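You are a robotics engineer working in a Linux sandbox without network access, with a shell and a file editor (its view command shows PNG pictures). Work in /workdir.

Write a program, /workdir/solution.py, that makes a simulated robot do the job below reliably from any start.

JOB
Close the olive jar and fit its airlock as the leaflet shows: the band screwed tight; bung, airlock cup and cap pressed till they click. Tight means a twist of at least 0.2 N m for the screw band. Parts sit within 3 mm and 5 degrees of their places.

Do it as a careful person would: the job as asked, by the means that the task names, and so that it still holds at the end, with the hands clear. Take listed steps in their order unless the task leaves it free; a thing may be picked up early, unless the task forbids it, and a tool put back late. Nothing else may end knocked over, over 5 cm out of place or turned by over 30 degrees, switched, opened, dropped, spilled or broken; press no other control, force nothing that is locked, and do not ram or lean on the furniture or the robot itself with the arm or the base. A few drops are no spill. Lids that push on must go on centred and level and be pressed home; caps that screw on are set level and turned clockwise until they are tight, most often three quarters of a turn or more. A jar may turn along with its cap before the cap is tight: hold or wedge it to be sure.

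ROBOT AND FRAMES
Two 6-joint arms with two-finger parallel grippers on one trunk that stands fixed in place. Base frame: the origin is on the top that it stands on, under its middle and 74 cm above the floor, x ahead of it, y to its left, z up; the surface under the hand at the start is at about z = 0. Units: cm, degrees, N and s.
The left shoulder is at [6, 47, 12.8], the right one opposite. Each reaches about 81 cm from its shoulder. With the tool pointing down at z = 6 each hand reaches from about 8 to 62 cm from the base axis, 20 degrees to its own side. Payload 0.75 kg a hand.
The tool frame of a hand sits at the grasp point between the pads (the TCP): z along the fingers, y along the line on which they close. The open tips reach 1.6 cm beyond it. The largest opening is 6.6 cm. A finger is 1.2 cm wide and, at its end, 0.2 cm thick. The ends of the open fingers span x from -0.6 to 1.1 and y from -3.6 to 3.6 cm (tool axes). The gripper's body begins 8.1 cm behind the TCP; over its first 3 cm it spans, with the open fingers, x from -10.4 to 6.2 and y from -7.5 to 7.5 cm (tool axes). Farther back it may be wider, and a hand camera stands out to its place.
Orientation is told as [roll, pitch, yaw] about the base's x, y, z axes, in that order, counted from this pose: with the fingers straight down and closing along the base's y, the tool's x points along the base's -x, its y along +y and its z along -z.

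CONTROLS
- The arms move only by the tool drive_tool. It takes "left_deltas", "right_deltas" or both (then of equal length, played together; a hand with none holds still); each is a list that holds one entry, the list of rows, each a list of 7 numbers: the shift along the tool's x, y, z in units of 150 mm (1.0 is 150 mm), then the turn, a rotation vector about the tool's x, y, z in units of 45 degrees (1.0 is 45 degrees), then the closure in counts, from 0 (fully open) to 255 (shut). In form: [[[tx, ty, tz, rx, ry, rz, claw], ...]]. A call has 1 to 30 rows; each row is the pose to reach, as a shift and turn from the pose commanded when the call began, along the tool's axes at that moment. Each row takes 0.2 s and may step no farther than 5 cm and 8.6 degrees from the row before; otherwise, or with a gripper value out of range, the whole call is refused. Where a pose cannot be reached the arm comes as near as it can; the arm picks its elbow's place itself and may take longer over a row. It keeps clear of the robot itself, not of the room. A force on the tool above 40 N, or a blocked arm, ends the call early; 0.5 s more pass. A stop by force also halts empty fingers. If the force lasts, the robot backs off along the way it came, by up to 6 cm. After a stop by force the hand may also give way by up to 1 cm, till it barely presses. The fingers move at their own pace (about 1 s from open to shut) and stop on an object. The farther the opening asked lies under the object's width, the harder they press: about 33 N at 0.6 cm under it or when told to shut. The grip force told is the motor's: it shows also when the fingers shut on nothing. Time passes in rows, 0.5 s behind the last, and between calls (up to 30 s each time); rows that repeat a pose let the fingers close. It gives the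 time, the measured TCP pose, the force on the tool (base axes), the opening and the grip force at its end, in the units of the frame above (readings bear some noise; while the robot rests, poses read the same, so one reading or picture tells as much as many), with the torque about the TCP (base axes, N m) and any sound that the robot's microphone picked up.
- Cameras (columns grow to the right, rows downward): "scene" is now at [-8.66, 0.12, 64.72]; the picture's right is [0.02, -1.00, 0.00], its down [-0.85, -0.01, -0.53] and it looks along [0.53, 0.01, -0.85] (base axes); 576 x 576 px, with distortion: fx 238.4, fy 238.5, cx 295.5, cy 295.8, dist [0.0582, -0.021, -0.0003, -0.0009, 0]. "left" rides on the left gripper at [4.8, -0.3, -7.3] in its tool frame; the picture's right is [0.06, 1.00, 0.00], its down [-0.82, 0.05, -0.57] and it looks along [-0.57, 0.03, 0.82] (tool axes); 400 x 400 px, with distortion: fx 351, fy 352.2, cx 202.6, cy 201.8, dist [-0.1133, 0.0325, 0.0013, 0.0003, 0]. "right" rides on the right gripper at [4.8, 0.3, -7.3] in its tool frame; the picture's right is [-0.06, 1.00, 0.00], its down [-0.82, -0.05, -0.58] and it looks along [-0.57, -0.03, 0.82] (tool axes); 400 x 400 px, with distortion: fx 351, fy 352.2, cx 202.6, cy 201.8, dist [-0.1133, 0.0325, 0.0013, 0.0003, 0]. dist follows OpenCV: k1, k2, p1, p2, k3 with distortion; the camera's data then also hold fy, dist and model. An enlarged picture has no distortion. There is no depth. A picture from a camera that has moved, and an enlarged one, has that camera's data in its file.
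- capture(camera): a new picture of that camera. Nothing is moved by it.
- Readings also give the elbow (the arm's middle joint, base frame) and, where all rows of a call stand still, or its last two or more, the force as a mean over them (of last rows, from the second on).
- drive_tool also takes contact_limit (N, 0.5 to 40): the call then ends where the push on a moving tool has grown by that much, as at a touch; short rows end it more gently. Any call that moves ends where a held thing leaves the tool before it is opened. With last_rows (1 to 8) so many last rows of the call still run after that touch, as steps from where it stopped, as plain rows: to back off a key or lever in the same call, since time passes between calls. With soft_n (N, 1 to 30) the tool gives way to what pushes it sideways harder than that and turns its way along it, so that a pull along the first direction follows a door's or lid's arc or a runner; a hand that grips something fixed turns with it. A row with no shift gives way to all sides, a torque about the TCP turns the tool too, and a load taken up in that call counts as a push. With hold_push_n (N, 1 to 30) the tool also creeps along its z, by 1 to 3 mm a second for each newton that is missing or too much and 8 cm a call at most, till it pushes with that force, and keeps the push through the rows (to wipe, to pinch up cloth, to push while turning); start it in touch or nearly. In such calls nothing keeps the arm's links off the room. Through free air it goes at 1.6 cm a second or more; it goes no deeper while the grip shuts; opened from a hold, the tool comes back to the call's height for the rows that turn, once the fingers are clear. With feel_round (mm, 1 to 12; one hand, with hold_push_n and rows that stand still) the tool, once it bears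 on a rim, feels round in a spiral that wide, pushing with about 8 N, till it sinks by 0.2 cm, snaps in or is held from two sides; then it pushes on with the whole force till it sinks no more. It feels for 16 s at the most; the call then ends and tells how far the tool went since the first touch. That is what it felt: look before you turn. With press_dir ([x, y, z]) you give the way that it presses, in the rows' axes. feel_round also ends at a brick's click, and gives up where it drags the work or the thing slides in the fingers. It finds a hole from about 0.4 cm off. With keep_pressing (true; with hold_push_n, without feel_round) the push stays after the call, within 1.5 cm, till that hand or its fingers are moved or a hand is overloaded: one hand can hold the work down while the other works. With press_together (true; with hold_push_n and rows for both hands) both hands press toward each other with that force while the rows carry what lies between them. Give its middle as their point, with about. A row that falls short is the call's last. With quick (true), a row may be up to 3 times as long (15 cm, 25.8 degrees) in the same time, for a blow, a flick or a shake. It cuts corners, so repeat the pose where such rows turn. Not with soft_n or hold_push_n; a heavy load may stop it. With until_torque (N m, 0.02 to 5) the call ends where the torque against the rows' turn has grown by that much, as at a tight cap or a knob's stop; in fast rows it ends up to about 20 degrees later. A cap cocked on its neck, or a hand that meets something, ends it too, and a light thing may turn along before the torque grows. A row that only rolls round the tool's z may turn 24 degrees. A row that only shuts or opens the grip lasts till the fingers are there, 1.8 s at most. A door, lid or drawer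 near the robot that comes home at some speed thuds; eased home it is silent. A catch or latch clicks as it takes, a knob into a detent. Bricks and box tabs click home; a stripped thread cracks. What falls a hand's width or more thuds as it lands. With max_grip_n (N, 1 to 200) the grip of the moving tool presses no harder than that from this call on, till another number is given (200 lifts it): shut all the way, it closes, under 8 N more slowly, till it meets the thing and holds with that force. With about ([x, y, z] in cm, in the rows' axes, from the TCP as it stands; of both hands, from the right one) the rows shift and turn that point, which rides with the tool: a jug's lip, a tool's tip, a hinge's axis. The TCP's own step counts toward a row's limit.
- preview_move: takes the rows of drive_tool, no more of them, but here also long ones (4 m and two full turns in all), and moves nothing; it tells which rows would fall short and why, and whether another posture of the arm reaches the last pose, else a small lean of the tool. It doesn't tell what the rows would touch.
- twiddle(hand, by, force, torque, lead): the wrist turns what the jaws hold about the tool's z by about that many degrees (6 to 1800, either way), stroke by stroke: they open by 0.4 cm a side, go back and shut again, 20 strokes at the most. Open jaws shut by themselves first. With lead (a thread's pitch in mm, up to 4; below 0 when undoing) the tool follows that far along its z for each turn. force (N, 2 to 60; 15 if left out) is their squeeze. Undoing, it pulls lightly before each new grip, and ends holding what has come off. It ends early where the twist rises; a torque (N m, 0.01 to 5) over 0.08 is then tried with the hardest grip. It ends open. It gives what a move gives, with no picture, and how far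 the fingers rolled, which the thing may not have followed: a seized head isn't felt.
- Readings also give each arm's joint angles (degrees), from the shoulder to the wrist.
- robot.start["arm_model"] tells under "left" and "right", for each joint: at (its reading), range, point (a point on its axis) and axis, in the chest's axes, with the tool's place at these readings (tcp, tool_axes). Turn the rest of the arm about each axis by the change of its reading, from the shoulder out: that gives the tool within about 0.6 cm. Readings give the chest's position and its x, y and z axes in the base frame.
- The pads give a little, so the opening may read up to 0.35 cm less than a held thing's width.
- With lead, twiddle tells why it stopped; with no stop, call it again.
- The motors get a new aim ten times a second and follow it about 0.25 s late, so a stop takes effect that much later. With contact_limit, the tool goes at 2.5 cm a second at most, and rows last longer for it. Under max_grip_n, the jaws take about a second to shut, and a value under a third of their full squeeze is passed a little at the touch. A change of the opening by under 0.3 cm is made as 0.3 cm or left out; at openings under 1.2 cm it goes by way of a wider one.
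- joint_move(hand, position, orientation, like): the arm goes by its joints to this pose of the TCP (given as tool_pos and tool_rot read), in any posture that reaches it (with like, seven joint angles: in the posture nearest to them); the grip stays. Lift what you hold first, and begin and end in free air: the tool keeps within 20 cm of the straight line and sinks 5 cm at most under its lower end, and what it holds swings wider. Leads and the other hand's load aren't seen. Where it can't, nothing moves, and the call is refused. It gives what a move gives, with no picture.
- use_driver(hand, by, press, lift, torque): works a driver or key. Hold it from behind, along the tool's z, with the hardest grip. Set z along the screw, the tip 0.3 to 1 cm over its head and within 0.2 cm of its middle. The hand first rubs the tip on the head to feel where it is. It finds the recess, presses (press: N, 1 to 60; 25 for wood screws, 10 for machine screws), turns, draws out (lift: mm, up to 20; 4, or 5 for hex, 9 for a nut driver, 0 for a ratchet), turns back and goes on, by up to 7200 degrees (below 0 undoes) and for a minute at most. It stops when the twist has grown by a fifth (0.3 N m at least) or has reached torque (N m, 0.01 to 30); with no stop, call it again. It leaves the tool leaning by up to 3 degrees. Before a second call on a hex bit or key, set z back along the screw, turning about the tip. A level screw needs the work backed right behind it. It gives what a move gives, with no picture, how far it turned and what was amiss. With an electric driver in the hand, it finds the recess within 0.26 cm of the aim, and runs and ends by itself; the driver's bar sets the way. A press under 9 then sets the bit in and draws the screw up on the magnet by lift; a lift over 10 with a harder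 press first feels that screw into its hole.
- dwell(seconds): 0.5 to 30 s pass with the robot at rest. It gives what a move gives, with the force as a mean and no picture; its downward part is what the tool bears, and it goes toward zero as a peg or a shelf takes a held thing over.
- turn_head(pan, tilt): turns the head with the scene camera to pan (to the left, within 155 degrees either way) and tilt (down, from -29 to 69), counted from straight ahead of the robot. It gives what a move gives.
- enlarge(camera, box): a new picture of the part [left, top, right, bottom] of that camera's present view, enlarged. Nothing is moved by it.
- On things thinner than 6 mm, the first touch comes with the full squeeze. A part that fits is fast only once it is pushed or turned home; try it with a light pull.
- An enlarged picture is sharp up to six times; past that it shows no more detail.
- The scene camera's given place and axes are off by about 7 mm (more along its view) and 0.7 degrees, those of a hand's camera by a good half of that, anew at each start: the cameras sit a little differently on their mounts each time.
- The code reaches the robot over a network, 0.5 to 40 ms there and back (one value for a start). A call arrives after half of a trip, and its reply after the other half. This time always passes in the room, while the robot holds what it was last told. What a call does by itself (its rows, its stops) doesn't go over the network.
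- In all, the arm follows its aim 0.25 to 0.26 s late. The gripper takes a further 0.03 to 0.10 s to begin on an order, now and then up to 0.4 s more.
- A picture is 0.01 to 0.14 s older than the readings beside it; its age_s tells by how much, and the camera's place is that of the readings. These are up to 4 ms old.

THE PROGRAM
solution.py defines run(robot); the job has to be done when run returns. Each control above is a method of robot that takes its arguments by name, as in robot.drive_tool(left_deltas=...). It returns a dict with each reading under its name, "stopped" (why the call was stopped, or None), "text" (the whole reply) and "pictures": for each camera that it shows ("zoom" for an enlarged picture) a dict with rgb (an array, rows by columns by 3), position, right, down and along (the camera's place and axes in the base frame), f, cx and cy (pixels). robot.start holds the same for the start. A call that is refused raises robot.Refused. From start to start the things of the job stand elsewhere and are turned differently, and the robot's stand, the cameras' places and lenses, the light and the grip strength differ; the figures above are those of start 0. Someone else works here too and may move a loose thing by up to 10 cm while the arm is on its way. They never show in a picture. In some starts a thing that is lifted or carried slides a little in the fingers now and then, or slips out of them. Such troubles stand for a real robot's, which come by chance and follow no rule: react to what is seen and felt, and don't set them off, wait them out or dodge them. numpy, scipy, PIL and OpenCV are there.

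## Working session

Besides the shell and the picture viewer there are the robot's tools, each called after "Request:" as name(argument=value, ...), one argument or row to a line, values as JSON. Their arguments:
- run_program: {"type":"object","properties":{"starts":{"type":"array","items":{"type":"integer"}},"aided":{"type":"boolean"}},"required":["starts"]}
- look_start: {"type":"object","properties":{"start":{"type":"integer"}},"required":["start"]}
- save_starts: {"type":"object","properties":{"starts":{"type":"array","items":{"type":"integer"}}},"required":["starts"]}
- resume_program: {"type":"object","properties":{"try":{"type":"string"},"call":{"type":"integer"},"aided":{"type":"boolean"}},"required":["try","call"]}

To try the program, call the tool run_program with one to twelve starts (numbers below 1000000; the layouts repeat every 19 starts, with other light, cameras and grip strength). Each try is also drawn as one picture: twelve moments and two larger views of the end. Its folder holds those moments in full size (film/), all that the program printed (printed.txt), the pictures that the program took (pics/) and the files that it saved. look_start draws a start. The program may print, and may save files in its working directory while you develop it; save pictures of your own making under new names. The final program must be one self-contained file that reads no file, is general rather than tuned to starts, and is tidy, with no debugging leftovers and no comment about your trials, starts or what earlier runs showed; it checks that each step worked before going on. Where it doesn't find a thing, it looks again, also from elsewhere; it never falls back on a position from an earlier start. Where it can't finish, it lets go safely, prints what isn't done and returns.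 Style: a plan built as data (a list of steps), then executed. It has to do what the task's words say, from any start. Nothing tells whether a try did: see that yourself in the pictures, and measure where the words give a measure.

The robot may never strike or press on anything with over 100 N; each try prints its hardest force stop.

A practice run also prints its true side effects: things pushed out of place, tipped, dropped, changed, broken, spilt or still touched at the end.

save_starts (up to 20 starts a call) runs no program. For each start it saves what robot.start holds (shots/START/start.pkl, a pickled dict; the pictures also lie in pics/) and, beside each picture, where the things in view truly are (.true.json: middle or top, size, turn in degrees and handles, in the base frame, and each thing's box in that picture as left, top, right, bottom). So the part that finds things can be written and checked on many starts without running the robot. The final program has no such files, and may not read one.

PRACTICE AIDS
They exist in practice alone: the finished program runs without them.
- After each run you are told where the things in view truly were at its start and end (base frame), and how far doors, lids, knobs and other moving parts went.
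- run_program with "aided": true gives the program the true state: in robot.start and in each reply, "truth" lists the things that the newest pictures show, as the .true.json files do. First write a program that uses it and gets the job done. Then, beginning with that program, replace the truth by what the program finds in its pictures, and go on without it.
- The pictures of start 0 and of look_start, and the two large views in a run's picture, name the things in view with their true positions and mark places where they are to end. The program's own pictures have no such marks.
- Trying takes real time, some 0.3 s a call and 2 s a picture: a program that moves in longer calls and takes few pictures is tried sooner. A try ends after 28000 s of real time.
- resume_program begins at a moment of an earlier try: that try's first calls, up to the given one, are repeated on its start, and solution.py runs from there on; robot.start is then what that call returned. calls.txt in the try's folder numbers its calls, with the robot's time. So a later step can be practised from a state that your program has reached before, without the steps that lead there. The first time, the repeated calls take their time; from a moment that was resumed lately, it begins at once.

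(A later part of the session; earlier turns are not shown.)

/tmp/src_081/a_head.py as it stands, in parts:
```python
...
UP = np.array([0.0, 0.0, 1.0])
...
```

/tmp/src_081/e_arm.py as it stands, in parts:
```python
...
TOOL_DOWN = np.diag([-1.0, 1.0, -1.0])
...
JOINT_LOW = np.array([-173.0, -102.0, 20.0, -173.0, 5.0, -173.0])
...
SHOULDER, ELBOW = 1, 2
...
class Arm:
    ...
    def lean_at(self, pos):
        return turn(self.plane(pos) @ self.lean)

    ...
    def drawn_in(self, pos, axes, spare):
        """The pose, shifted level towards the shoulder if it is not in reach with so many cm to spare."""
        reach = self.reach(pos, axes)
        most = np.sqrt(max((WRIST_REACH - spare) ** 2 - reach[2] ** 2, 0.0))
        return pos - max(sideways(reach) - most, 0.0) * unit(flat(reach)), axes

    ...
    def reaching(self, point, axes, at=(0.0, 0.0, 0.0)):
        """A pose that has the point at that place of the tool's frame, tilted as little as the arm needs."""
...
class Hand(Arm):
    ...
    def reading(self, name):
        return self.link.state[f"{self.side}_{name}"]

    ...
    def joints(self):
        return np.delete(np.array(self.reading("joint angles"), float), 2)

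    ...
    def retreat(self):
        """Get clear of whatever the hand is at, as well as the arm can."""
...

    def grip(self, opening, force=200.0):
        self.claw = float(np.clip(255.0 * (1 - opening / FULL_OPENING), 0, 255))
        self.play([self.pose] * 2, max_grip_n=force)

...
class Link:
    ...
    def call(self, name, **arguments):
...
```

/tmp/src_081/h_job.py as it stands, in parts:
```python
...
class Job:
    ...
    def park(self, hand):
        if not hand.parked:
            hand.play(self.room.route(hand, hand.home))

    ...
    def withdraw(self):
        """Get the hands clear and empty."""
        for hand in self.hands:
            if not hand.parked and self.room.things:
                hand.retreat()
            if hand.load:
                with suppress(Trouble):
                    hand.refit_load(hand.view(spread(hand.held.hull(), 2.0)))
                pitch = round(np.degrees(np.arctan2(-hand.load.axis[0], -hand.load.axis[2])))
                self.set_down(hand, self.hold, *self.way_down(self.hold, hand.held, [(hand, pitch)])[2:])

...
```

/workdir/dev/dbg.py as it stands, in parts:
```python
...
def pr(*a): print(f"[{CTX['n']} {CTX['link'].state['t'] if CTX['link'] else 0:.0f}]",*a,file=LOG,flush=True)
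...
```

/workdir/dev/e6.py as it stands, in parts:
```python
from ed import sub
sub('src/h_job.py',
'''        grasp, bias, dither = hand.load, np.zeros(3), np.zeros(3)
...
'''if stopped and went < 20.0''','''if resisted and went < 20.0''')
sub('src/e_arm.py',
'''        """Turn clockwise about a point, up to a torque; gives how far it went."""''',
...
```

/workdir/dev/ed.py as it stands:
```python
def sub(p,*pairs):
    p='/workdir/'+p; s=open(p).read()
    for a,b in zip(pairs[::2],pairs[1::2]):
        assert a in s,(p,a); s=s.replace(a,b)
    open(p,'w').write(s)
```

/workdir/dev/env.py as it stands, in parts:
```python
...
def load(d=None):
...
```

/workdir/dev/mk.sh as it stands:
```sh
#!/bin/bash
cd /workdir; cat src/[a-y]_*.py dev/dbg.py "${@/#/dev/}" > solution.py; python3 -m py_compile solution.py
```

Request:
run_program(
  starts=[500,501,502,503,504,505,506,507,508,509,510,511],
)

```text
start 500: the program ran to its end; ended at 692 s after 380 calls; force stops 0; side effects: none; picture: runs/081_start500/film.png
truly, at the start (base frame, cm): olive jar middle [23.5, 3.2, 8.3], turned -113.0 degrees; stoneware weight middle [42.1, 39.9, 1.3], turned -113.0 degrees; rubber seal middle [11.4, 26.7, 0.4], turned -106.0 degrees; lid with a hole middle [32.7, 18.8, 1.1], turned 166.0 degrees; airlock float middle [41.5, -31.8, 1.7], turned -125.0 degrees; screw band middle [32.8, 35.4, 0.9], turned 73.0 degrees; rubber bung middle [11.9, 10.2, 1.3], turned -87.0 degrees; airlock cup middle [43.9, -12.3, 1.8], turned -148.0 degrees; airlock cap middle [38.1, -1.0, 0.6], turned -75.0 degrees; airlock holder middle [35.5, -11.0, 1.1], turned -90.0 degrees; leaflet middle [63.8, 22.2, 13.3], turned -81.0 degrees
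truly, at the end (base frame, cm): olive jar middle [23.5, 3.3, 8.3], turned -113.0 degrees; stoneware weight middle [23.5, 3.3, 14.4], turned -144.0 degrees; lid with a hole middle [23.5, 3.2, 17.2], turned 152.0 degrees; screw band middle [23.5, 3.3, 16.2], turned -150.0 degrees; rubber bung middle [23.5, 3.2, 18.4], turned -93.0 degrees; airlock cup middle [23.5, 3.2, 21.4], turned -105.0 degrees; airlock cap middle [23.5, 3.2, 24.6], turned -25.0 degrees; airlock holder middle [35.5, -11.0, 1.1], turned -90.0 degrees
done

start 501: the program ran to its end; ended at 913 s after 460 calls; force stops 0; side effects: none; picture: runs/081_start501/film.png
truly, at the start (base frame, cm): olive jar middle [40.8, 3.8, 8.3], turned -9.0 degrees; stoneware weight middle [11.8, 16.8, 1.3], turned -127.0 degrees; rubber seal middle [29.4, 24.8, 0.4], turned 34.0 degrees; lid with a hole middle [33.9, 16.0, 1.1], turned 100.0 degrees; airlock float middle [39.1, -27.2, 1.7], turned 174.0 degrees; screw band middle [43.1, 31.6, 0.9], turned -55.0 degrees; rubber bung middle [25.8, -26.7, 1.3], turned 147.0 degrees; airlock cup middle [13.2, -20.2, 1.8], turned 118.0 degrees; airlock cap middle [14.7, -2.7, 0.6], turned -83.0 degrees; airlock holder middle [35.5, -11.0, 1.1], turned -90.0 degrees; leaflet middle [62.9, 25.3, 13.3], turned -98.0 degrees
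truly, at the end (base frame, cm): olive jar middle [38.5, 6.8, 8.3], turned -16.0 degrees; stoneware weight middle [38.4, 6.8, 14.4], turned -102.0 degrees; rubber seal middle [38.4, 6.8, 16.3], turned 27.0 degrees; lid with a hole middle [38.4, 6.8, 17.2], turned -128.0 degrees; screw band middle [38.5, 6.8, 16.2], turned 106.0 degrees; rubber bung middle [38.4, 6.8, 18.4], turned -154.0 degrees; airlock cup middle [38.4, 6.8, 21.4], turned -118.0 degrees; airlock cap middle [38.4, 6.8, 24.6], turned -39.0 degrees
done

start 502: the program ran to its end; ended at 772 s after 415 calls; force stops 0; side effects: none; picture: runs/081_start502/film.png
truly, at the start (base frame, cm): olive jar middle [27.6, -8.0, 8.3], turned -98.0 degrees; stoneware weight middle [12.9, 2.6, 1.3], turned 97.0 degrees; rubber seal middle [38.6, 0.1, 0.4], turned -93.0 degrees; lid with a hole middle [14.3, 29.9, 1.1], turned -12.0 degrees; airlock float middle [26.2, -34.2, 1.7], turned 27.0 degrees; screw band middle [38.4, 15.5, 0.9], turned 5.0 degrees; rubber bung middle [37.5, -32.8, 1.3], turned 27.0 degrees; airlock cup middle [45.3, -8.3, 1.8], turned 167.0 degrees; airlock cap middle [18.8, -21.5, 0.6], turned -34.0 degrees; airlock holder middle [35.5, -21.0, 1.1], turned -90.0 degrees
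truly, at the end (base frame, cm): olive jar middle [27.3, -8.1, 8.3], turned -97.0 degrees; stoneware weight middle [27.2, -8.0, 14.4], turned 18.0 degrees; lid with a hole middle [27.3, -8.0, 17.2], turned -153.0 degrees; screw band middle [27.3, -8.1, 16.2], turned -55.0 degrees; rubber bung middle [27.3, -8.0, 18.4], turned 51.0 degrees; airlock cup middle [27.3, -8.0, 21.4], turned -130.0 degrees; airlock cap middle [27.3, -8.0, 24.6], turned -63.0 degrees; airlock holder middle [35.5, -21.0, 1.1], turned -90.0 degrees
done

start 503: the program ran to its end; ended at 1585 s after 783 calls; force stops 0; side effects: none; picture: runs/081_start503/film.png
truly, at the start (base frame, cm): olive jar middle [30.5, 10.1, 8.3], turned 67.0 degrees; stoneware weight middle [7.1, 28.3, 1.3], turned -146.0 degrees; rubber seal middle [37.9, 44.1, 0.4], turned 174.0 degrees; lid with a hole middle [36.5, 34.3, 1.1], turned -101.0 degrees; airlock float middle [41.1, 2.3, 1.7], turned 166.0 degrees; screw band middle [21.4, 31.7, 0.9], turned -154.0 degrees; rubber bung middle [37.7, 21.2, 1.3], turned -176.0 degrees; airlock cup middle [19.3, -6.1, 1.8], turned 166.0 degrees; airlock cap middle [30.0, -27.2, 0.6], turned -10.0 degrees; airlock holder middle [30.5, -6.0, 1.1], turned -90.0 degrees; leaflet middle [59.9, 38.5, 13.3], turned -97.0 degrees
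truly, at the end (base frame, cm): olive jar middle [30.0, 10.5, 8.3], turned 62.0 degrees; stoneware weight middle [29.9, 10.7, 14.4], turned -150.0 degrees; rubber seal middle [30.0, 10.6, 16.3], turned 121.0 degrees; lid with a hole middle [30.0, 10.7, 17.2], turned 159.0 degrees; screw band middle [30.0, 10.5, 16.2], turned -13.0 degrees; rubber bung middle [30.0, 10.7, 18.4], turned -170.0 degrees; airlock cup middle [30.0, 10.7, 21.4], turned -132.0 degrees; airlock cap middle [30.0, 10.7, 24.6], turned 24.0 degrees; leaflet middle [59.9, 38.5, 13.3], turned -97.0 degrees
put cup: the right hand has lost what it held
put float: the float is not where it was expected
put cap: the left hand has lost what it held
put cap: no grasp can seat the cap
put cap: no grasp can seat the cap
done

start 504: the program ran to its end; ended at 784 s after 417 calls; force stops 0; side effects: none; picture: runs/081_start504/film.png
truly, at the start (base frame, cm): olive jar middle [19.6, -4.5, 8.3], turned -38.0 degrees; stoneware weight middle [31.6, 6.3, 1.3], turned 93.0 degrees; rubber seal middle [37.8, -15.8, 0.4], turned 16.0 degrees; lid with a hole middle [7.3, -17.9, 1.1], turned 111.0 degrees; airlock float middle [32.7, -35.2, 1.7], turned 37.0 degrees; screw band middle [20.3, 24.1, 0.9], turned -84.0 degrees; rubber bung middle [13.8, -28.1, 1.3], turned -131.0 degrees; airlock cup middle [1.9, -32.0, 1.8], turned -53.0 degrees; airlock cap middle [24.1, -30.6, 0.6], turned 20.0 degrees; airlock holder middle [25.5, -21.0, 1.1], turned -90.0 degrees; leaflet middle [53.0, 23.1, 13.3], turned -83.0 degrees
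truly, at the end (base frame, cm): olive jar middle [19.5, -4.5, 8.3], turned -39.0 degrees; lid with a hole middle [19.4, -4.6, 17.2], turned 90.0 degrees; screw band middle [19.5, -4.5, 16.2], turned -103.0 degrees; airlock cup middle [19.4, -4.6, 21.4], turned -120.0 degrees; airlock cap middle [19.4, -4.6, 24.6], turned 53.0 degrees; airlock holder middle [25.5, -21.0, 1.1], turned -90.0 degrees; leaflet middle [53.0, 23.1, 13.3], turned -83.0 degrees
done

start 505: the program ran to its end; ended at 961 s after 512 calls; force stops 0; side effects: none; picture: runs/081_start505/film.png
truly, at the start (base frame, cm): olive jar middle [27.9, -6.1, 8.3], turned -101.0 degrees; stoneware weight middle [14.6, -19.1, 1.3], turned -106.0 degrees; rubber seal middle [27.0, 30.2, 0.4], turned -1.0 degrees; lid with a hole middle [39.1, 15.8, 1.1], turned 92.0 degrees; airlock float middle [7.2, -20.1, 1.7], turned 162.0 degrees; screw band middle [40.0, -2.3, 0.9], turned -165.0 degrees; rubber bung middle [53.2, -34.3, 1.3], turned 44.0 degrees; airlock cup middle [48.6, -15.4, 1.8], turned -63.0 degrees; airlock cap middle [22.1, -27.8, 0.6], turned -99.0 degrees; airlock holder middle [35.5, -21.0, 1.1], turned -90.0 degrees; leaflet middle [63.7, 19.7, 13.3], turned -99.0 degrees
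truly, at the end (base frame, cm): olive jar middle [27.8, -6.5, 8.3], turned -105.0 degrees; stoneware weight middle [27.6, -6.5, 14.4], turned -158.0 degrees; rubber seal middle [27.8, -6.4, 16.3], turned -13.0 degrees; lid with a hole middle [27.9, -6.3, 17.2], turned 58.0 degrees; screw band middle [27.8, -6.5, 16.2], turned 35.0 degrees; rubber bung middle [27.9, -6.3, 18.4], turned 93.0 degrees; airlock cup middle [27.9, -6.3, 21.4], turned -126.0 degrees; airlock cap middle [27.9, -6.3, 24.6], turned -89.0 degrees; airlock holder middle [35.5, -21.0, 1.1], turned -90.0 degrees
put weight: the weight does not go into its place
done

start 506: the program ran to its end; ended at 952 s after 520 calls; force stops 0; side effects: none; picture: runs/081_start506/film.png
truly, at the start (base frame, cm): olive jar middle [17.8, -7.1, 8.3], turned 103.0 degrees; stoneware weight middle [37.3, 16.2, 1.3], turned 114.0 degrees; rubber seal middle [19.3, 27.6, 0.4], turned -94.0 degrees; lid with a hole middle [24.3, 7.6, 1.1], turned 14.0 degrees; airlock float middle [24.7, -32.5, 1.7], turned -137.0 degrees; screw band middle [32.4, 28.3, 0.9], turned -179.0 degrees; rubber bung middle [29.8, 17.8, 1.3], turned 160.0 degrees; airlock cup middle [46.5, -13.2, 1.8], turned -154.0 degrees; airlock cap middle [43.2, -2.9, 0.6], turned 141.0 degrees; airlock holder middle [35.5, -11.0, 1.1], turned -90.0 degrees; leaflet middle [61.5, 22.4, 13.3], turned -84.0 degrees
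truly, at the end (base frame, cm): olive jar middle [17.8, -7.2, 8.3], turned 102.0 degrees; rubber seal middle [17.8, -7.2, 16.3], turned -88.0 degrees; lid with a hole middle [17.8, -7.1, 17.2], turned 1.0 degrees; screw band middle [17.8, -7.2, 16.2], turned 161.0 degrees; rubber bung middle [17.8, -7.1, 18.4], turned 125.0 degrees; airlock cup middle [17.8, -7.1, 21.4], turned -127.0 degrees; airlock cap middle [17.8, -7.1, 24.6], turned 165.0 degrees; leaflet middle [61.5, 22.4, 13.3], turned -84.0 degrees; airlock holder middle [35.5, -11.0, 1.1], turned -90.0 degrees
put seal: the seal is not where it was expected
done

start 507: the program ran to its end; ended at 937 s after 452 calls; force stops 0; side effects: none; picture: runs/081_start507/film.png
truly, at the start (base frame, cm): olive jar middle [41.7, 5.1, 8.3], turned 17.0 degrees; stoneware weight middle [19.9, -7.4, 1.3], turned 83.0 degrees; rubber seal middle [41.8, 19.4, 0.4], turned -33.0 degrees; lid with a hole middle [26.1, 1.3, 1.1], turned 16.0 degrees; airlock float middle [35.9, -22.2, 1.7], turned -161.0 degrees; screw band middle [31.1, 40.0, 0.9], turned -33.0 degrees; rubber bung middle [54.0, -20.7, 1.3], turned -98.0 degrees; airlock cup middle [26.4, 15.6, 1.8], turned 99.0 degrees; airlock cap middle [16.1, -23.5, 0.6], turned -17.0 degrees; airlock holder middle [35.5, -11.0, 1.1], turned -90.0 degrees; leaflet middle [61.6, 30.4, 13.3], turned -92.0 degrees
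truly, at the end (base frame, cm): olive jar middle [41.2, 5.7, 8.3], turned 19.0 degrees; stoneware weight middle [41.2, 5.7, 14.4], turned 108.0 degrees; lid with a hole middle [41.1, 5.8, 17.2], turned 0.0 degrees; screw band middle [41.2, 5.7, 16.2], turned -86.0 degrees; rubber bung middle [41.1, 5.8, 18.4], turned -161.0 degrees; airlock cup middle [41.1, 5.8, 21.4], turned 86.0 degrees; airlock cap middle [41.1, 5.8, 24.6], turned 30.0 degrees; leaflet middle [61.6, 30.4, 13.3], turned -92.0 degrees
done

start 508: the program ran to its end; ended at 878 s after 496 calls; force stops 0; side effects: none; picture: runs/081_start508/film.png
truly, at the start (base frame, cm): olive jar middle [21.8, 5.1, 8.3], turned -43.0 degrees; stoneware weight middle [43.1, 28.3, 1.3], turned -103.0 degrees; rubber seal middle [4.0, 32.7, 0.4], turned 42.0 degrees; lid with a hole middle [8.6, 10.5, 1.1], turned 178.0 degrees; airlock float middle [27.6, -23.7, 1.7], turned 172.0 degrees; screw band middle [43.7, 12.1, 0.9], turned 83.0 degrees; rubber bung middle [35.5, 0.1, 1.3], turned -24.0 degrees; airlock cup middle [48.6, -7.0, 1.8], turned 79.0 degrees; airlock cap middle [14.0, -16.6, 0.6], turned 103.0 degrees; airlock holder middle [30.5, -11.0, 1.1], turned -90.0 degrees; leaflet middle [60.6, 23.8, 13.3], turned -87.0 degrees
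truly, at the end (base frame, cm): olive jar middle [21.8, 5.1, 8.3], turned -43.0 degrees; lid with a hole middle [21.7, 5.0, 17.2], turned 177.0 degrees; airlock float middle [21.7, 5.1, 22.1], turned 13.0 degrees; screw band middle [21.8, 5.1, 16.2], turned -86.0 degrees; rubber bung middle [21.7, 5.0, 18.4], turned 48.0 degrees; airlock cup middle [21.7, 5.0, 21.4], turned -65.0 degrees; airlock cap middle [21.7, 5.0, 24.6], turned 117.0 degrees; leaflet middle [60.6, 23.8, 13.3], turned -87.0 degrees
done

start 509: the program ran to its end; ended at 807 s after 431 calls; force stops 0; side effects: none; picture: runs/081_start509/film.png
truly, at the start (base frame, cm): olive jar middle [30.4, -3.0, 8.3], turned -150.0 degrees; stoneware weight middle [17.9, 6.8, 1.3], turned 53.0 degrees; rubber seal middle [31.3, 9.8, 0.4], turned -83.0 degrees; lid with a hole middle [48.5, -15.6, 1.1], turned 140.0 degrees; airlock float middle [19.7, -14.2, 1.7], turned -104.0 degrees; screw band middle [15.2, 19.0, 0.9], turned 57.0 degrees; rubber bung middle [42.8, 6.6, 1.3], turned 146.0 degrees; airlock cup middle [28.8, -42.5, 1.8], turned -51.0 degrees; airlock cap middle [12.4, -11.8, 0.6], turned 42.0 degrees; airlock holder middle [35.5, -21.0, 1.1], turned -90.0 degrees; leaflet middle [67.1, 17.5, 13.3], turned -83.0 degrees
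truly, at the end (base frame, cm): olive jar middle [30.4, -3.0, 8.3], turned -150.0 degrees; stoneware weight middle [30.3, -2.8, 14.4], turned 7.0 degrees; lid with a hole middle [30.4, -3.0, 17.2], turned 157.0 degrees; screw band middle [30.4, -3.0, 16.2], turned 82.0 degrees; rubber bung middle [30.4, -3.0, 18.4], turned -178.0 degrees; airlock cup middle [30.4, -3.0, 21.4], turned -85.0 degrees; airlock cap middle [30.4, -3.0, 24.6], turned 20.0 degrees; airlock holder middle [35.5, -21.0, 1.1], turned -90.0 degrees
done

start 510: the program ran to its end; ended at 831 s after 437 calls; force stops 0; side effects: none; picture: runs/081_start510/film.png
truly, at the start (base frame, cm): olive jar middle [25.4, 5.2, 8.3], turned -68.0 degrees; stoneware weight middle [9.1, -7.2, 1.3], turned 123.0 degrees; rubber seal middle [21.9, 27.1, 0.4], turned -94.0 degrees; lid with a hole middle [39.3, 4.2, 1.1], turned 176.0 degrees; airlock float middle [26.3, -7.4, 1.7], turned -73.0 degrees; screw band middle [32.9, 35.1, 0.9], turned -68.0 degrees; rubber bung middle [9.8, 4.2, 1.3], turned 146.0 degrees; airlock cup middle [18.8, -18.3, 1.8], turned 115.0 degrees; airlock cap middle [28.9, -39.8, 0.6], turned -92.0 degrees; airlock holder middle [30.5, -16.0, 1.1], turned -90.0 degrees; leaflet middle [58.8, 28.1, 13.3], turned -81.0 degrees
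truly, at the end (base frame, cm): olive jar middle [25.4, 5.2, 8.3], turned -68.0 degrees; stoneware weight middle [25.4, 5.2, 14.4], turned -171.0 degrees; rubber seal middle [25.5, 5.2, 16.3], turned -107.0 degrees; lid with a hole middle [25.4, 5.3, 17.2], turned -121.0 degrees; airlock float middle [25.6, 5.2, 22.1], turned 125.0 degrees; screw band middle [25.4, 5.2, 16.2], turned 63.0 degrees; rubber bung middle [25.4, 5.3, 18.4], turned -176.0 degrees; airlock cup middle [25.4, 5.3, 21.4], turned -117.0 degrees; airlock cap middle [25.4, 5.3, 24.6], turned 111.0 degrees; leaflet middle [58.8, 28.1, 13.3], turned -81.0 degrees; airlock holder middle [30.5, -16.0, 1.1], turned -90.0 degrees
put weight: the left hand has lost what it held
done

start 511: the program ran to its end; ended at 27 s after 29 calls; force stops 0; side effects: none; picture: runs/081_start511/film.png
truly, at the start (base frame, cm): olive jar middle [20.8, 10.0, 8.3], turned -83.0 degrees; stoneware weight middle [0.7, 9.9, 1.3], turned -145.0 degrees; rubber seal middle [20.4, 34.2, 0.4], turned 13.0 degrees; lid with a hole middle [44.3, 16.5, 1.1], turned -162.0 degrees; airlock float middle [27.8, -16.1, 1.7], turned 170.0 degrees; screw band middle [34.2, 12.5, 0.9], turned 12.0 degrees; rubber bung middle [42.8, 4.8, 1.3], turned 128.0 degrees; airlock cup middle [14.9, -13.7, 1.8], turned -88.0 degrees; airlock cap middle [34.5, 2.7, 0.6], turned -92.0 degrees; airlock holder middle [30.5, -6.0, 1.1], turned -90.0 degrees; leaflet middle [41.0, 52.0, 13.3], turned -104.0 degrees
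truly, at the end (base frame, cm): olive jar middle [20.8, 10.0, 8.3], turned -83.0 degrees; stoneware weight middle [0.7, 9.9, 1.3], turned -145.0 degrees; rubber seal middle [20.4, 34.2, 0.4], turned 13.0 degrees; lid with a hole middle [44.3, 16.5, 1.1], turned -162.0 degrees; airlock float middle [27.8, -16.1, 1.7], turned 170.0 degrees; screw band middle [34.2, 12.5, 0.9], turned 12.0 degrees; rubber bung middle [42.8, 4.8, 1.3], turned 128.0 degrees; airlock cup middle [14.9, -13.7, 1.8], turned -88.0 degrees; airlock cap middle [34.5, 2.7, 0.6], turned -92.0 degrees; leaflet middle [41.0, 52.0, 13.3], turned -104.0 degrees; airlock holder middle [30.5, -6.0, 1.1], turned -90.0 degrees
put weight: the right arm stopped in row 18 (right hand): the arm was blocked; the commanded pose is now the measured one
put weight: the right arm does not reach its goal
put weight: the right arm does not reach its goal
put weight: the right arm does not reach its goal
put weight: the right arm does not reach its goal
put weight: the right arm does not reach its goal
put weight: the right arm does not reach its goal
put weight: the right arm does not reach its goal
put weight: the right arm does not reach its goal
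put weight: the right arm does not reach its goal
put weight: the right arm does not reach its goal
put weight: the right arm does not reach its goal
put weight: the right arm does not reach its goal
put weight: the right arm does not reach its goal
put weight: the right arm does not reach its goal
put weight: the right arm does not reach its goal
put weight: the right arm does not reach its goal
put weight: the right arm does not reach its goal
put weight: the right arm does not reach its goal
put weight: the right arm does not reach its goal
put weight: the right arm does not reach its goal
put weight: the right arm does not reach its goal
put weight: the right arm does not reach its goal
put weight: the right arm does not reach its goal
withdrawing: the right arm does not reach its goal
withdrawing: the right arm does not reach its goal
withdrawing: the right arm does not reach its goal
withdrawing: the right arm does not reach its goal
not done: put weight, put seal, flatten seal, put lid, put band, screw band, put bung, click bung, put cup, click cup, put float, centre float, put cap, click cap
```

View /workdir/runs/081_start511/film.png

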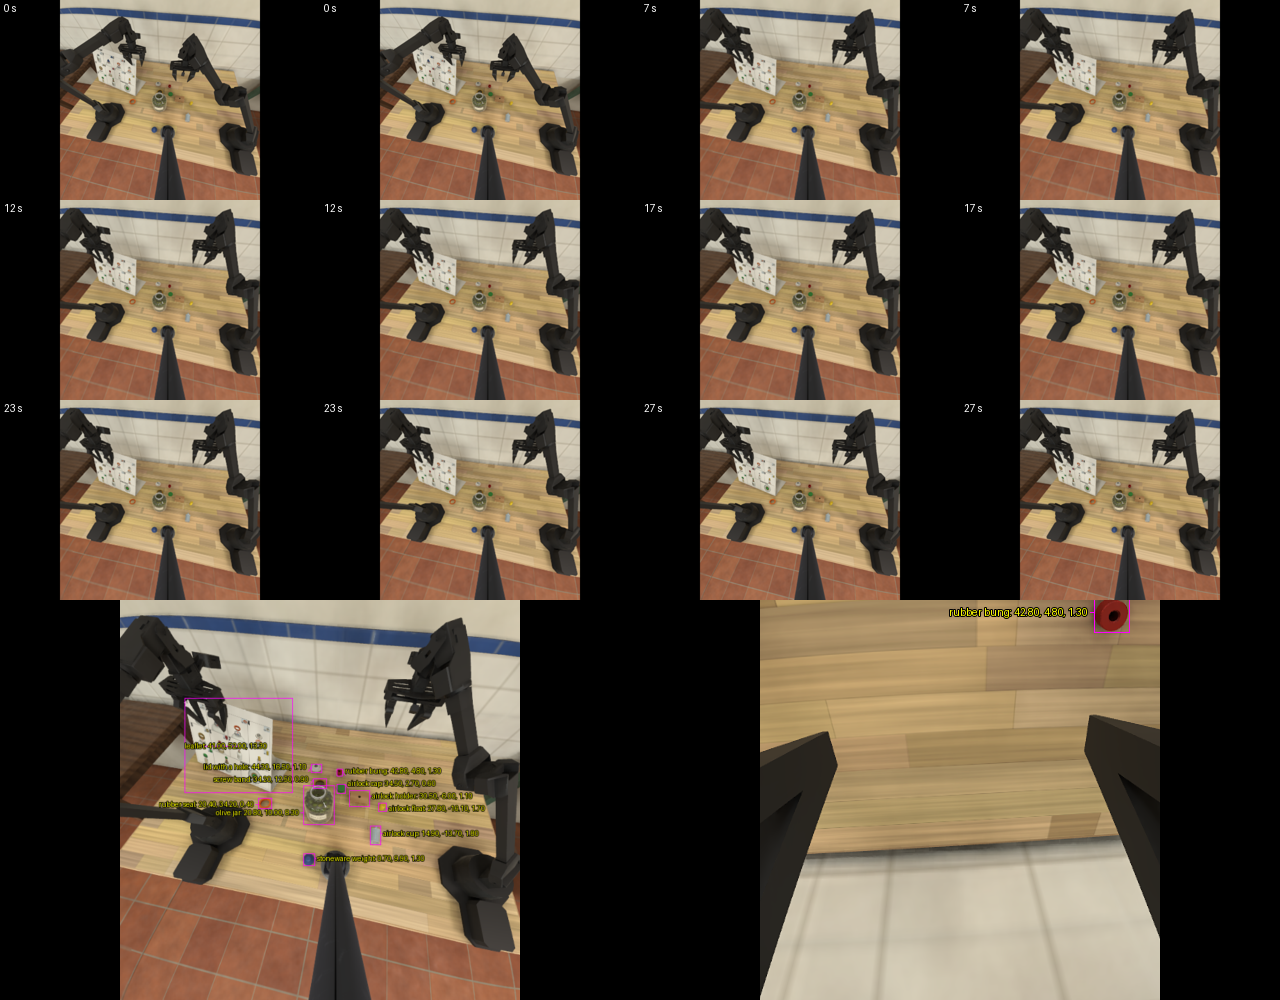

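```bash
cd /workdir && cat runs/081_start511/calls.txt; ls runs/081_start511 runs/081_start511/film runs/081_start511/pics
```

```text
1 2.4 s drive_tool
2 7.1 s drive_tool
3 7.8 s drive_tool
4 8.6 s drive_tool
5 9.3 s drive_tool
6 10.1 s drive_tool
7 10.8 s drive_tool
8 11.5 s drive_tool
9 12.3 s drive_tool
10 13.0 s drive_tool
11 13.8 s drive_tool
12 14.5 s drive_tool
13 15.3 s drive_tool
14 16.0 s drive_tool
15 16.7 s drive_tool
16 17.5 s drive_tool
17 18.2 s drive_tool
18 19.0 s drive_tool
19 19.7 s drive_tool
20 20.4 s drive_tool
21 21.2 s drive_tool
22 21.9 s drive_tool
23 22.7 s drive_tool
24 23.4 s drive_tool
25 24.2 s drive_tool
26 24.9 s drive_tool
27 25.6 s drive_tool
28 26.4 s drive_tool
29 27.1 s drive_tool
runs/081_start511:
calls.txt
film
film.png
pics
printed.txt
solution.py

runs/081_start511/film:
00_0s.png
01_0s.png
02_7s.png
03_7s.png
04_12s.png
05_12s.png
06_17s.png
07_17s.png
08_23s.png
09_23s.png
10_27s.png
11_27s.png

runs/081_start511/pics:
000_left.json
000_left.png
000_right.json
000_right.png
000_scene.json
000_scene.png
```

Request:
save_starts(
  starts=[511],
)

```text
shots/511: start.pkl, pics/000_scene.true.json, pics/000_right.true.json, pics/000_left.true.json
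```

View /workdir/runs/081_start511/film/00_0s.png

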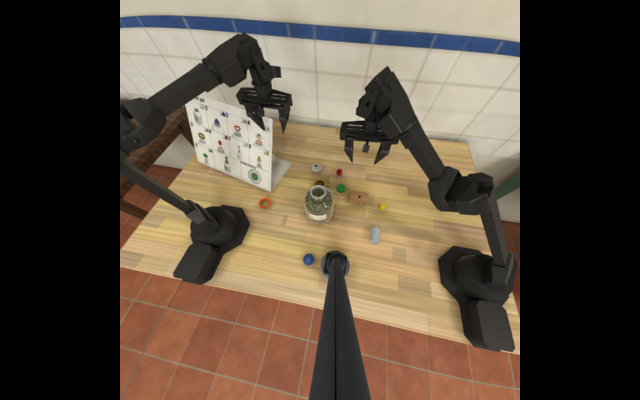

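```bash
cd /workdir && cat > /tmp/st.py <<'E'
import pickle,glob,numpy as np
for f in sorted(glob.glob('shots/*/start.pkl'),key=lambda s:int(s.split('/')[1])):
    s=pickle.load(open(f,'rb')); n=int(f.split('/')[1])
    print(n,n%19,*[f"{k[0]} {s[k+'_tool_pos']} {s[k+'_tool_rot']} {s[k+'_joint angles']}" for k in('left','right')])
s=pickle.load(open('shots/511/start.pkl','rb')); print(s['arm_model']); print(s['text'])
E
python3 /tmp/st.py | cut -c1-230 | awk 'NR<=22 || /^511/ || /^[^0-9]/ || $2==17'; ls shots | wc -l
```

```text
0 0 l [28.01, 7.64, 27.35] [0.6, 0.3, -0.1] [60.8, 21.9, 0.0, 50.9, 0.0, 108.0, 60.7] r [31.22, -16.76, 27.4] [-0.5, 0.5, 0.0] [50.1, 8.2, 0.0, 70.9, 0.1, 101.7, 50.1]
1 1 l [33.66, 11.2, 27.27] [0.7, 0.5, 0.0] [52.3, 22.4, 0.0, 50.3, 0.0, 108.3, 52.2] r [31.48, -16.28, 27.42] [-0.5, 0.4, 0.1] [50.3, 9.2, 0.0, 69.4, 0.0, 102.0, 50.2]
2 2 l [28.2, 6.93, 27.3] [0.6, 0.3, 0.0] [61.0, 23.8, 0.0, 47.9, 0.1, 109.0, 60.9] r [31.76, -15.62, 27.37] [-0.4, 0.3, 0.1] [50.6, 10.8, 0.0, 67.4, 0.0, 102.4, 50.4]
3 3 l [27.99, 7.66, 27.26] [0.7, 0.4, -0.1] [60.8, 21.8, 0.0, 51.1, 0.0, 107.9, 60.7] r [29.71, -19.32, 27.49] [-0.4, 0.4, 0.0] [49.4, 2.1, 0.0, 78.5, 0.1, 100.0, 49.3]
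4 4 l [33.39, 12.04, 27.31] [0.6, 0.4, 0.0] [51.9, 20.0, 0.0, 53.9, 0.0, 106.9, 51.9] r [26.08, -12.67, 31.47] [-0.6, 0.4, 0.1] [59.6, 11.7, 0.0, 57.9, 0.1, 111.2, 59.6]
5 5 l [31.57, 16.1, 27.35] [0.5, 0.3, 0.0] [50.4, 9.7, 0.0, 68.9, 0.0, 102.1, 50.3] r [33.1, -12.72, 27.33] [-0.5, 0.5, 0.1] [51.6, 18.1, 0.0, 56.7, 0.1, 105.9, 51.5]
6 6 l [32.0, 15.31, 27.39] [0.5, 0.4, 0.0] [50.6, 11.7, 0.0, 66.0, 0.0, 103.0, 50.5] r [33.56, -11.32, 27.35] [-0.6, 0.4, 0.1] [52.3, 21.8, 0.0, 50.9, 0.0, 108.0, 52.2]
7 7 l [28.31, 6.57, 27.29] [0.7, 0.4, 0.0] [61.1, 25.1, 0.0, 45.8, 0.0, 109.9, 61.0] r [31.91, -15.38, 27.39] [-0.6, 0.5, 0.1] [50.6, 11.5, 0.0, 66.3, 0.0, 103.0, 50.5]
8 8 l [30.04, 46.95, 32.65] [0.1, 0.3, -0.1] [0.2, -19.3, 0.0, 90.8, -0.1, 108.9, 0.0] r [28.25, -30.95, 35.37] [-0.4, 0.2, 0.0] [35.9, -11.1, 0.0, 77.5, -0.2, 114.0, 35.8]
9 9 l [32.83, 26.02, 27.48] [0.4, 0.3, 0.0] [38.1, -2.6, 0.0, 84.2, -0.1, 99.0, 38.0] r [30.05, -47.0, 32.57] [-0.1, 0.5, 0.2] [0.1, -19.2, 0.0, 90.8, -0.1, 108.9, -0.2]
10 10 l [30.03, 47.04, 32.53] [0.2, 0.4, -0.1] [0.0, -19.3, 0.0, 91.0, -0.2, 108.7, -0.2] r [31.32, -33.84, 32.88] [-0.3, 0.3, -0.1] [27.5, -10.8, 0.0, 82.4, -0.1, 108.8, 27.5]
11 11 l [30.02, 46.98, 32.6] [0.1, 0.4, 0.1] [0.1, -19.3, 0.0, 90.8, -0.1, 108.9, 0.1] r [30.73, -34.83, 33.78] [-0.2, 0.2, 0.1] [26.3, -12.1, 0.0, 82.0, -0.1, 110.5, 26.1]
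12 12 l [31.95, 15.34, 27.44] [0.5, 0.4, 0.1] [50.6, 11.7, 0.0, 65.9, 0.1, 103.1, 50.6] r [32.77, -13.45, 27.35] [-0.6, 0.4, 0.2] [51.5, 16.2, 0.0, 59.5, -0.1, 105.0, 51.3]
13 13 l [28.52, 5.41, 27.28] [0.7, 0.4, 0.0] [61.5, 28.8, 0.0, 39.6, 0.0, 112.4, 61.5] r [33.56, -25.01, 27.51] [-0.3, 0.4, 0.1] [38.6, -0.3, 0.0, 81.4, 0.0, 99.5, 38.4]
14 14 l [31.35, 16.56, 27.39] [0.5, 0.3, 0.0] [50.3, 8.7, 0.0, 70.2, -0.1, 101.8, 50.2] r [32.82, -13.27, 27.35] [-0.5, 0.4, 0.1] [51.5, 16.5, 0.0, 59.1, 0.0, 105.1, 51.4]
15 15 l [27.82, 8.29, 27.32] [0.7, 0.4, 0.0] [60.6, 20.1, 0.0, 53.7, 0.0, 107.0, 60.5] r [26.3, -12.2, 31.07] [-0.5, 0.3, 0.0] [59.7, 12.5, 0.0, 57.6, 0.1, 110.6, 59.7]
16 16 l [27.11, 10.38, 29.65] [0.6, 0.3, 0.0] [60.0, 16.3, 0.0, 54.9, 0.0, 109.6, 60.0] r [32.84, -13.28, 27.36] [-0.5, 0.4, 0.1] [51.5, 16.6, 0.0, 58.9, 0.0, 105.1, 51.4]
17 17 l [31.37, 27.78, 30.95] [0.3, 0.3, 0.0] [37.2, -5.6, 0.0, 80.9, -0.1, 105.3, 37.1] r [28.86, -3.16, 27.13] [-0.8, 0.4, 0.1] [62.5, 39.9, 0.0, 19.9, 0.0, 121.1, 62.3]
18 18 l [27.91, 7.86, 27.23] [0.6, 0.3, 0.0] [60.8, 21.1, 0.0, 52.3, 0.0, 107.3, 60.7] r [32.36, -14.41, 27.37] [-0.4, 0.2, 0.2] [51.1, 13.6, 0.0, 63.4, -0.1, 103.5, 50.9]
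19 0 l [28.12, 7.21, 27.34] [0.6, 0.3, 0.0] [60.9, 23.0, 0.0, 49.0, 0.0, 108.6, 60.8] r [28.96, -20.34, 27.48] [-0.3, 0.4, 0.2] [49.2, -0.4, 0.0, 81.6, 0.2, 99.4, 49.0]
20 1 l [32.27, 14.67, 27.37] [0.6, 0.4, 0.0] [50.9, 13.3, 0.0, 63.8, 0.0, 103.7, 50.9] r [32.76, -13.61, 27.34] [-0.6, 0.4, 0.1] [51.3, 15.9, 0.0, 60.0, 0.0, 104.8, 51.2]
21 2 l [28.53, 5.48, 27.2] [0.6, 0.3, 0.0] [61.5, 28.4, 0.0, 40.5, 0.0, 111.9, 61.5] r [29.96, -18.84, 27.37] [-0.5, 0.4, 0.1] [49.6, 3.1, 0.0, 77.5, 0.0, 100.1, 49.4]
36 17 l [30.5, 28.73, 31.41] [0.4, 0.3, 0.0] [36.8, -7.8, 0.0, 82.2, -0.1, 106.1, 36.7] r [30.05, -46.97, 32.61] [0.0, 0.5, -0.1] [0.0, -19.2, 0.0, 90.8, 0.0, 109.0, 0.1]
112 17 l [30.41, 28.82, 34.51] [0.3, 0.3, 0.1] [36.7, -6.0, 0.0, 74.0, 0.0, 112.4, 36.7] r [28.64, -4.72, 27.12] [-0.8, 0.4, 0.1] [61.8, 31.2, 0.0, 35.8, 0.1, 113.9, 61.7]
131 17 l [29.11, 20.28, 27.36] [0.5, 0.3, 0.1] [49.2, -0.1, 0.0, 81.4, 0.0, 99.3, 49.2] r [28.68, -4.5, 27.15] [-0.7, 0.4, 0.1] [61.9, 32.0, 0.0, 34.4, 0.1, 114.5, 61.8]
150 17 l [31.68, 27.38, 27.42] [0.3, 0.3, 0.0] [37.4, -6.0, 0.0, 88.1, -0.1, 98.4, 37.3] r [28.87, -3.0, 27.11] [-0.8, 0.4, 0.1] [62.5, 42.2, 0.0, 15.4, 0.0, 123.3, 62.4]
169 17 l [29.53, 19.67, 27.38] [0.5, 0.3, 0.0] [49.3, 1.2, 0.0, 79.8, 0.0, 99.6, 49.3] r [30.05, -46.98, 32.61] [0.0, 0.5, -0.1] [0.0, -19.2, 0.0, 90.8, 0.0, 109.0, 0.1]
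188 17 l [33.38, 25.28, 27.38] [0.5, 0.3, 0.1] [38.5, -0.9, 0.0, 82.3, -0.1, 99.2, 38.5] r [28.58, -5.08, 27.15] [-0.7, 0.4, 0.1] [61.7, 29.7, 0.0, 38.3, 0.1, 112.8, 61.6]
207 17 l [33.16, 25.66, 27.42] [0.3, 0.3, 0.1] [38.2, -1.7, 0.0, 83.2, -0.1, 99.0, 38.3] r [28.57, -5.02, 27.15] [-0.7, 0.4, 0.1] [61.7, 29.9, 0.0, 37.9, 0.1, 113.0, 61.6]
226 17 l [31.48, 27.64, 31.36] [0.4, 0.4, -0.1] [37.3, -5.0, 0.0, 79.3, -0.1, 106.3, 37.2] r [28.82, -3.34, 27.13] [-0.8, 0.4, 0.1] [62.4, 38.4, 0.0, 22.7, 0.0, 119.8, 62.3]
245 17 l [36.7, 32.78, 27.4] [0.3, 0.5, 0.0] [24.9, -3.1, 0.0, 84.9, 0.0, 98.8, 24.8] r [30.04, -46.98, 32.59] [0.0, 0.5, -0.1] [0.0, -19.2, 0.0, 90.8, 0.0, 109.0, 0.1]
264 17 l [30.57, 28.62, 30.16] [0.3, 0.4, 0.1] [36.8, -8.1, 0.0, 85.0, 0.0, 103.6, 36.8] r [28.51, -5.31, 27.16] [-0.8, 0.4, 0.1] [61.6, 29.0, 0.0, 39.6, 0.1, 112.3, 61.5]
283 17 l [32.41, 26.56, 27.44] [0.3, 0.3, 0.1] [37.8, -4.0, 0.0, 85.8, -0.1, 98.6, 37.8] r [28.53, -5.28, 27.13] [-0.8, 0.4, 0.1] [61.6, 29.1, 0.0, 39.4, 0.1, 112.4, 61.5]
511 17 l [36.17, 28.35, 27.37] [0.4, 0.4, 0.0] [31.8, 0.2, 0.0, 81.1, -0.1, 99.4, 31.7] r [28.9, -2.76, 26.54] [-1.3, 0.7, 0.1] [62.6, 45.0, 0.0, 11.2, 0.0, 125.4, 62.5]
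{'left': {'at': [31.77, 0.15, 0.0, 81.09, -0.06, 99.37, 31.7], 'range': [[-175.0, 175.0], [-104.0, 70.0], [0.0, 0.0], [2.0, 178.0], [-175.0, 175.0], [-105.0, 126.0], [-175.0, 175.0]], 'point': [[6.0, 47.0, -4.8], [6.0, 47.0, 0.0],
t: 0.0
left_tool_pos: [36.17, 28.35, 27.37]
left_tool_rot: [0.4, 0.4, 0.0]
left_contact_force: [-0.3, -0.1, -0.8]
left_moment: [-0.06, -0.05, -0.03]
left_grip_width: 6.59
left_grasp_force: 0.0
left_joint angles: [31.8, 0.2, 0.0, 81.1, -0.1, 99.4, 31.7]
left_elbow: [11.11, 43.8, 42.79]
right_tool_pos: [28.9, -2.76, 26.54]
right_tool_rot: [-1.3, 0.7, 0.1]
right_contact_force: [0.7, -0.2, 0.5]
right_moment: [-0.19, 0.09, 0.0]
right_grip_width: 6.59
right_grasp_force: 0.0
right_joint angles: [62.6, 45.0, 0.0, 11.2, 0.0, 125.4, 62.5]
right_elbow: [17.71, -24.39, 29.79]
chest position: [-0.01, -0.01, 12.78]
chest axes: [[1.0, 0.0004, 0.0], [-0.0004, 1.0, 0.0], [0.0, 0.0, 1.0]]
head pan, tilt: [11.6, 62.5]
241
```

```bash
cd /workdir && cat > /tmp/st2.py <<'E'
import pickle,glob,numpy as np
R=[]
for f in glob.glob('shots/*/start.pkl'):
    s=pickle.load(open(f,'rb')); n=int(f.split('/')[1])
    for k in('left','right'): R.append((s[k+'_joint angles'][3],n,k,s[k+'_tool_pos'],s[k+'_joint angles']))
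for r in sorted(R)[:10]: print(r)
J=np.array([r[4] for r in R]); P=np.array([r[3] for r in R]); print(J.min(0),J.max(0),P.min(0),P.max(0))
E
python3 /tmp/st2.py
cat > dev/x_fold.py <<'E'

@experiment
def run(robot):
    job=Job(robot); h=job.hands[1]
    pr('start',h.pos,h.joints)
    try: job.park(h)
    except Trouble as t: pass
    pr('after',h.pos,h.reading('tool_rot'),h.joints,h.link.state['text'][:600])
E
dev/mk.sh x_fold.py
```

```text
(11.2, 511, 'right', [28.9, -2.76, 26.54], [62.6, 45.0, 0.0, 11.2, 0.0, 125.4, 62.5])
(15.4, 150, 'right', [28.87, -3.0, 27.11], [62.5, 42.2, 0.0, 15.4, 0.0, 123.3, 62.4])
(17.8, 220, 'left', [28.86, 3.08, 27.23], [62.5, 40.9, 0.0, 17.8, 0.1, 122.1, 62.4])
(19.9, 17, 'right', [28.86, -3.16, 27.13], [62.5, 39.9, 0.0, 19.9, 0.0, 121.1, 62.3])
(20.1, 277, 'left', [28.85, 3.19, 27.18], [62.5, 39.7, 0.0, 20.1, 0.0, 121.0, 62.3])
(22.7, 226, 'right', [28.82, -3.34, 27.13], [62.4, 38.4, 0.0, 22.7, 0.0, 119.8, 62.3])
(24.9, 239, 'left', [28.82, 3.54, 27.19], [62.3, 37.1, 0.0, 24.9, 0.0, 118.7, 62.2])
(25.1, 123, 'right', [28.81, -3.58, 27.19], [62.3, 37.1, 0.0, 25.1, 0.1, 118.8, 62.2])
(29.6, 237, 'right', [28.73, -3.99, 27.21], [62.1, 34.6, 0.0, 29.6, 0.1, 116.7, 62.0])
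(30.7, 256, 'right', [28.73, -4.14, 27.22], [62.0, 33.9, 0.0, 30.7, 0.1, 116.2, 61.9])
[ -3.8 -24.4   0.   11.2  -0.2  97.9  -3.9] [ 62.6  45.    0.  105.    0.2 125.4  62.5] [ 23.32 -48.83  26.54] [41.08 47.1  37.9 ]
```

Request:
run_program(
  starts=[511],
  aided=true,
)

```text
start 511: the program ran to its end; ended at 5 s after 1 calls; force stops 0; side effects: none; picture: runs/083_start511/film.png
truly, at the start (base frame, cm): olive jar middle [20.8, 10.0, 8.3], turned -83.0 degrees; stoneware weight middle [0.7, 9.9, 1.3], turned -145.0 degrees; rubber seal middle [20.4, 34.2, 0.4], turned 13.0 degrees; lid with a hole middle [44.3, 16.5, 1.1], turned -162.0 degrees; airlock float middle [27.8, -16.1, 1.7], turned 170.0 degrees; screw band middle [34.2, 12.5, 0.9], turned 12.0 degrees; rubber bung middle [42.8, 4.8, 1.3], turned 128.0 degrees; airlock cup middle [14.9, -13.7, 1.8], turned -88.0 degrees; airlock cap middle [34.5, 2.7, 0.6], turned -92.0 degrees; airlock holder middle [30.5, -6.0, 1.1], turned -90.0 degrees; leaflet middle [41.0, 52.0, 13.3], turned -104.0 degrees
truly, at the end (base frame, cm): olive jar middle [20.8, 10.0, 8.3], turned -83.0 degrees; stoneware weight middle [0.7, 9.9, 1.3], turned -145.0 degrees; rubber seal middle [20.4, 34.2, 0.4], turned 13.0 degrees; lid with a hole middle [44.3, 16.5, 1.1], turned -162.0 degrees; airlock float middle [27.8, -16.1, 1.7], turned 170.0 degrees; screw band middle [34.2, 12.5, 0.9], turned 12.0 degrees; rubber bung middle [42.8, 4.8, 1.3], turned 128.0 degrees; airlock cup middle [14.9, -13.7, 1.8], turned -88.0 degrees; airlock cap middle [34.5, 2.7, 0.6], turned -92.0 degrees; leaflet middle [41.0, 52.0, 13.3], turned -104.0 degrees; airlock holder middle [30.5, -6.0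, 1.1], turned -90.0 degrees
```

```bash
cd /workdir && cat runs/083_start511/log.txt | cut -c1-400
```

```text
[0 0] start [28.9  -2.76 26.54] [ 62.6  45.   11.2   0.  125.4  62.5]
[1 5] STOP stopped in row 18 (right hand): the arm was blocked; the commanded pose is now the measured one
[1 5] TEXT stops so far: 1
[1 5] TROUBLE the right arm stopped in row 18 (right hand): the arm was blocked; the commanded pose is now the measured one
[1 5] after [ 41.23 -12.29  30.73] [4.7, -4.6, 3.3] [ 44.4  44.    3.4   0.6 126.1  41.3] t: 4.7
left_tool_pos: [36.15, 28.36, 27.46]
left_tool_rot: [0.4, 0.5, 0.0]
left_contact_force: [-2.4, 2.0, -2.8]
left_mean force: [-3.37, 2.08, -3.17]
left_moment: [-0.08, -0.14, 0.02]
left_grip_width: 6.59
left_grasp_force: 0.1
left_joint angles: [31.8, 0.2, 0.0, 80.9, -0.1, 99.6, 31.7]
left_elbow: [11.11, 43.8, 42.79]
right_tool_pos: [41.23, -12.29, 30.73]
right_tool_rot: [4.7, -4.6, 3.3]
right_contact_force: [-5.2, -5.1, -10.4]
right_mean force: [1.98, 2.16, -2.11]
right_moment: [-0.09, 0.13, 0.04]
right_grip_width: 6.59
right_grasp_force: 0.1
right_joint angles: [44.4, 44.0, 0.0, 3.4, 0.6,
```

```bash
cd /workdir && cat > /tmp/e2.py <<'E'
from ed import sub
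sub('src/e_arm.py', '''    def grip(self, opening, force=200.0):''', '''    def fold(self):
        """Bend an elbow that is all but straight, or has swung through; only a move by the joints can do that."""
        if self.joints[ELBOW] < JOINT_LOW[ELBOW]:
            pos, axes = self.reaching(*self.drawn_in(self.pos + 2.0 * UP, self.axes, 4.0))
            angles = Rotation.from_matrix(self.lean_at(pos).T @ axes @ TOOL_DOWN).as_euler("xyz", degrees=True)
            self.link.call("joint_move", hand=self.side, position=pos.tolist(), orientation=angles.tolist(),
                           like=list(self.reading("joint angles")))

    def grip(self, opening, force=200.0):''')
sub('src/h_job.py', '''                hand.retreat()
''', '''                hand.retreat()
            hand.fold()
''')
E
PYTHONPATH=dev python3 /tmp/e2.py
cat > dev/x_fold.py <<'E'

@experiment
def run(robot):
    job=Job(robot); h=job.hands[1]
    pr('start',h.pos,h.joints)
    if h.joints[2]>17:
        h=job.hands[0]; pr('start',h.pos,h.joints)
    elif FLIP:
        try: job.park(h)
        except Trouble as t: pass
        pr('after',h.pos,h.reading('tool_rot'),h.joints)
    job.withdraw()
    pr('folded',h.pos,h.reading('tool_rot'),h.joints,h.link.state['text'][-300:])
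    for h in job.hands: job.park(h); pr('parked',h.pos,h.reading('tool_rot'),h.joints,h.parked)
FLIP=True
E
dev/mk.sh x_fold.py
```

```text
(no output)
```

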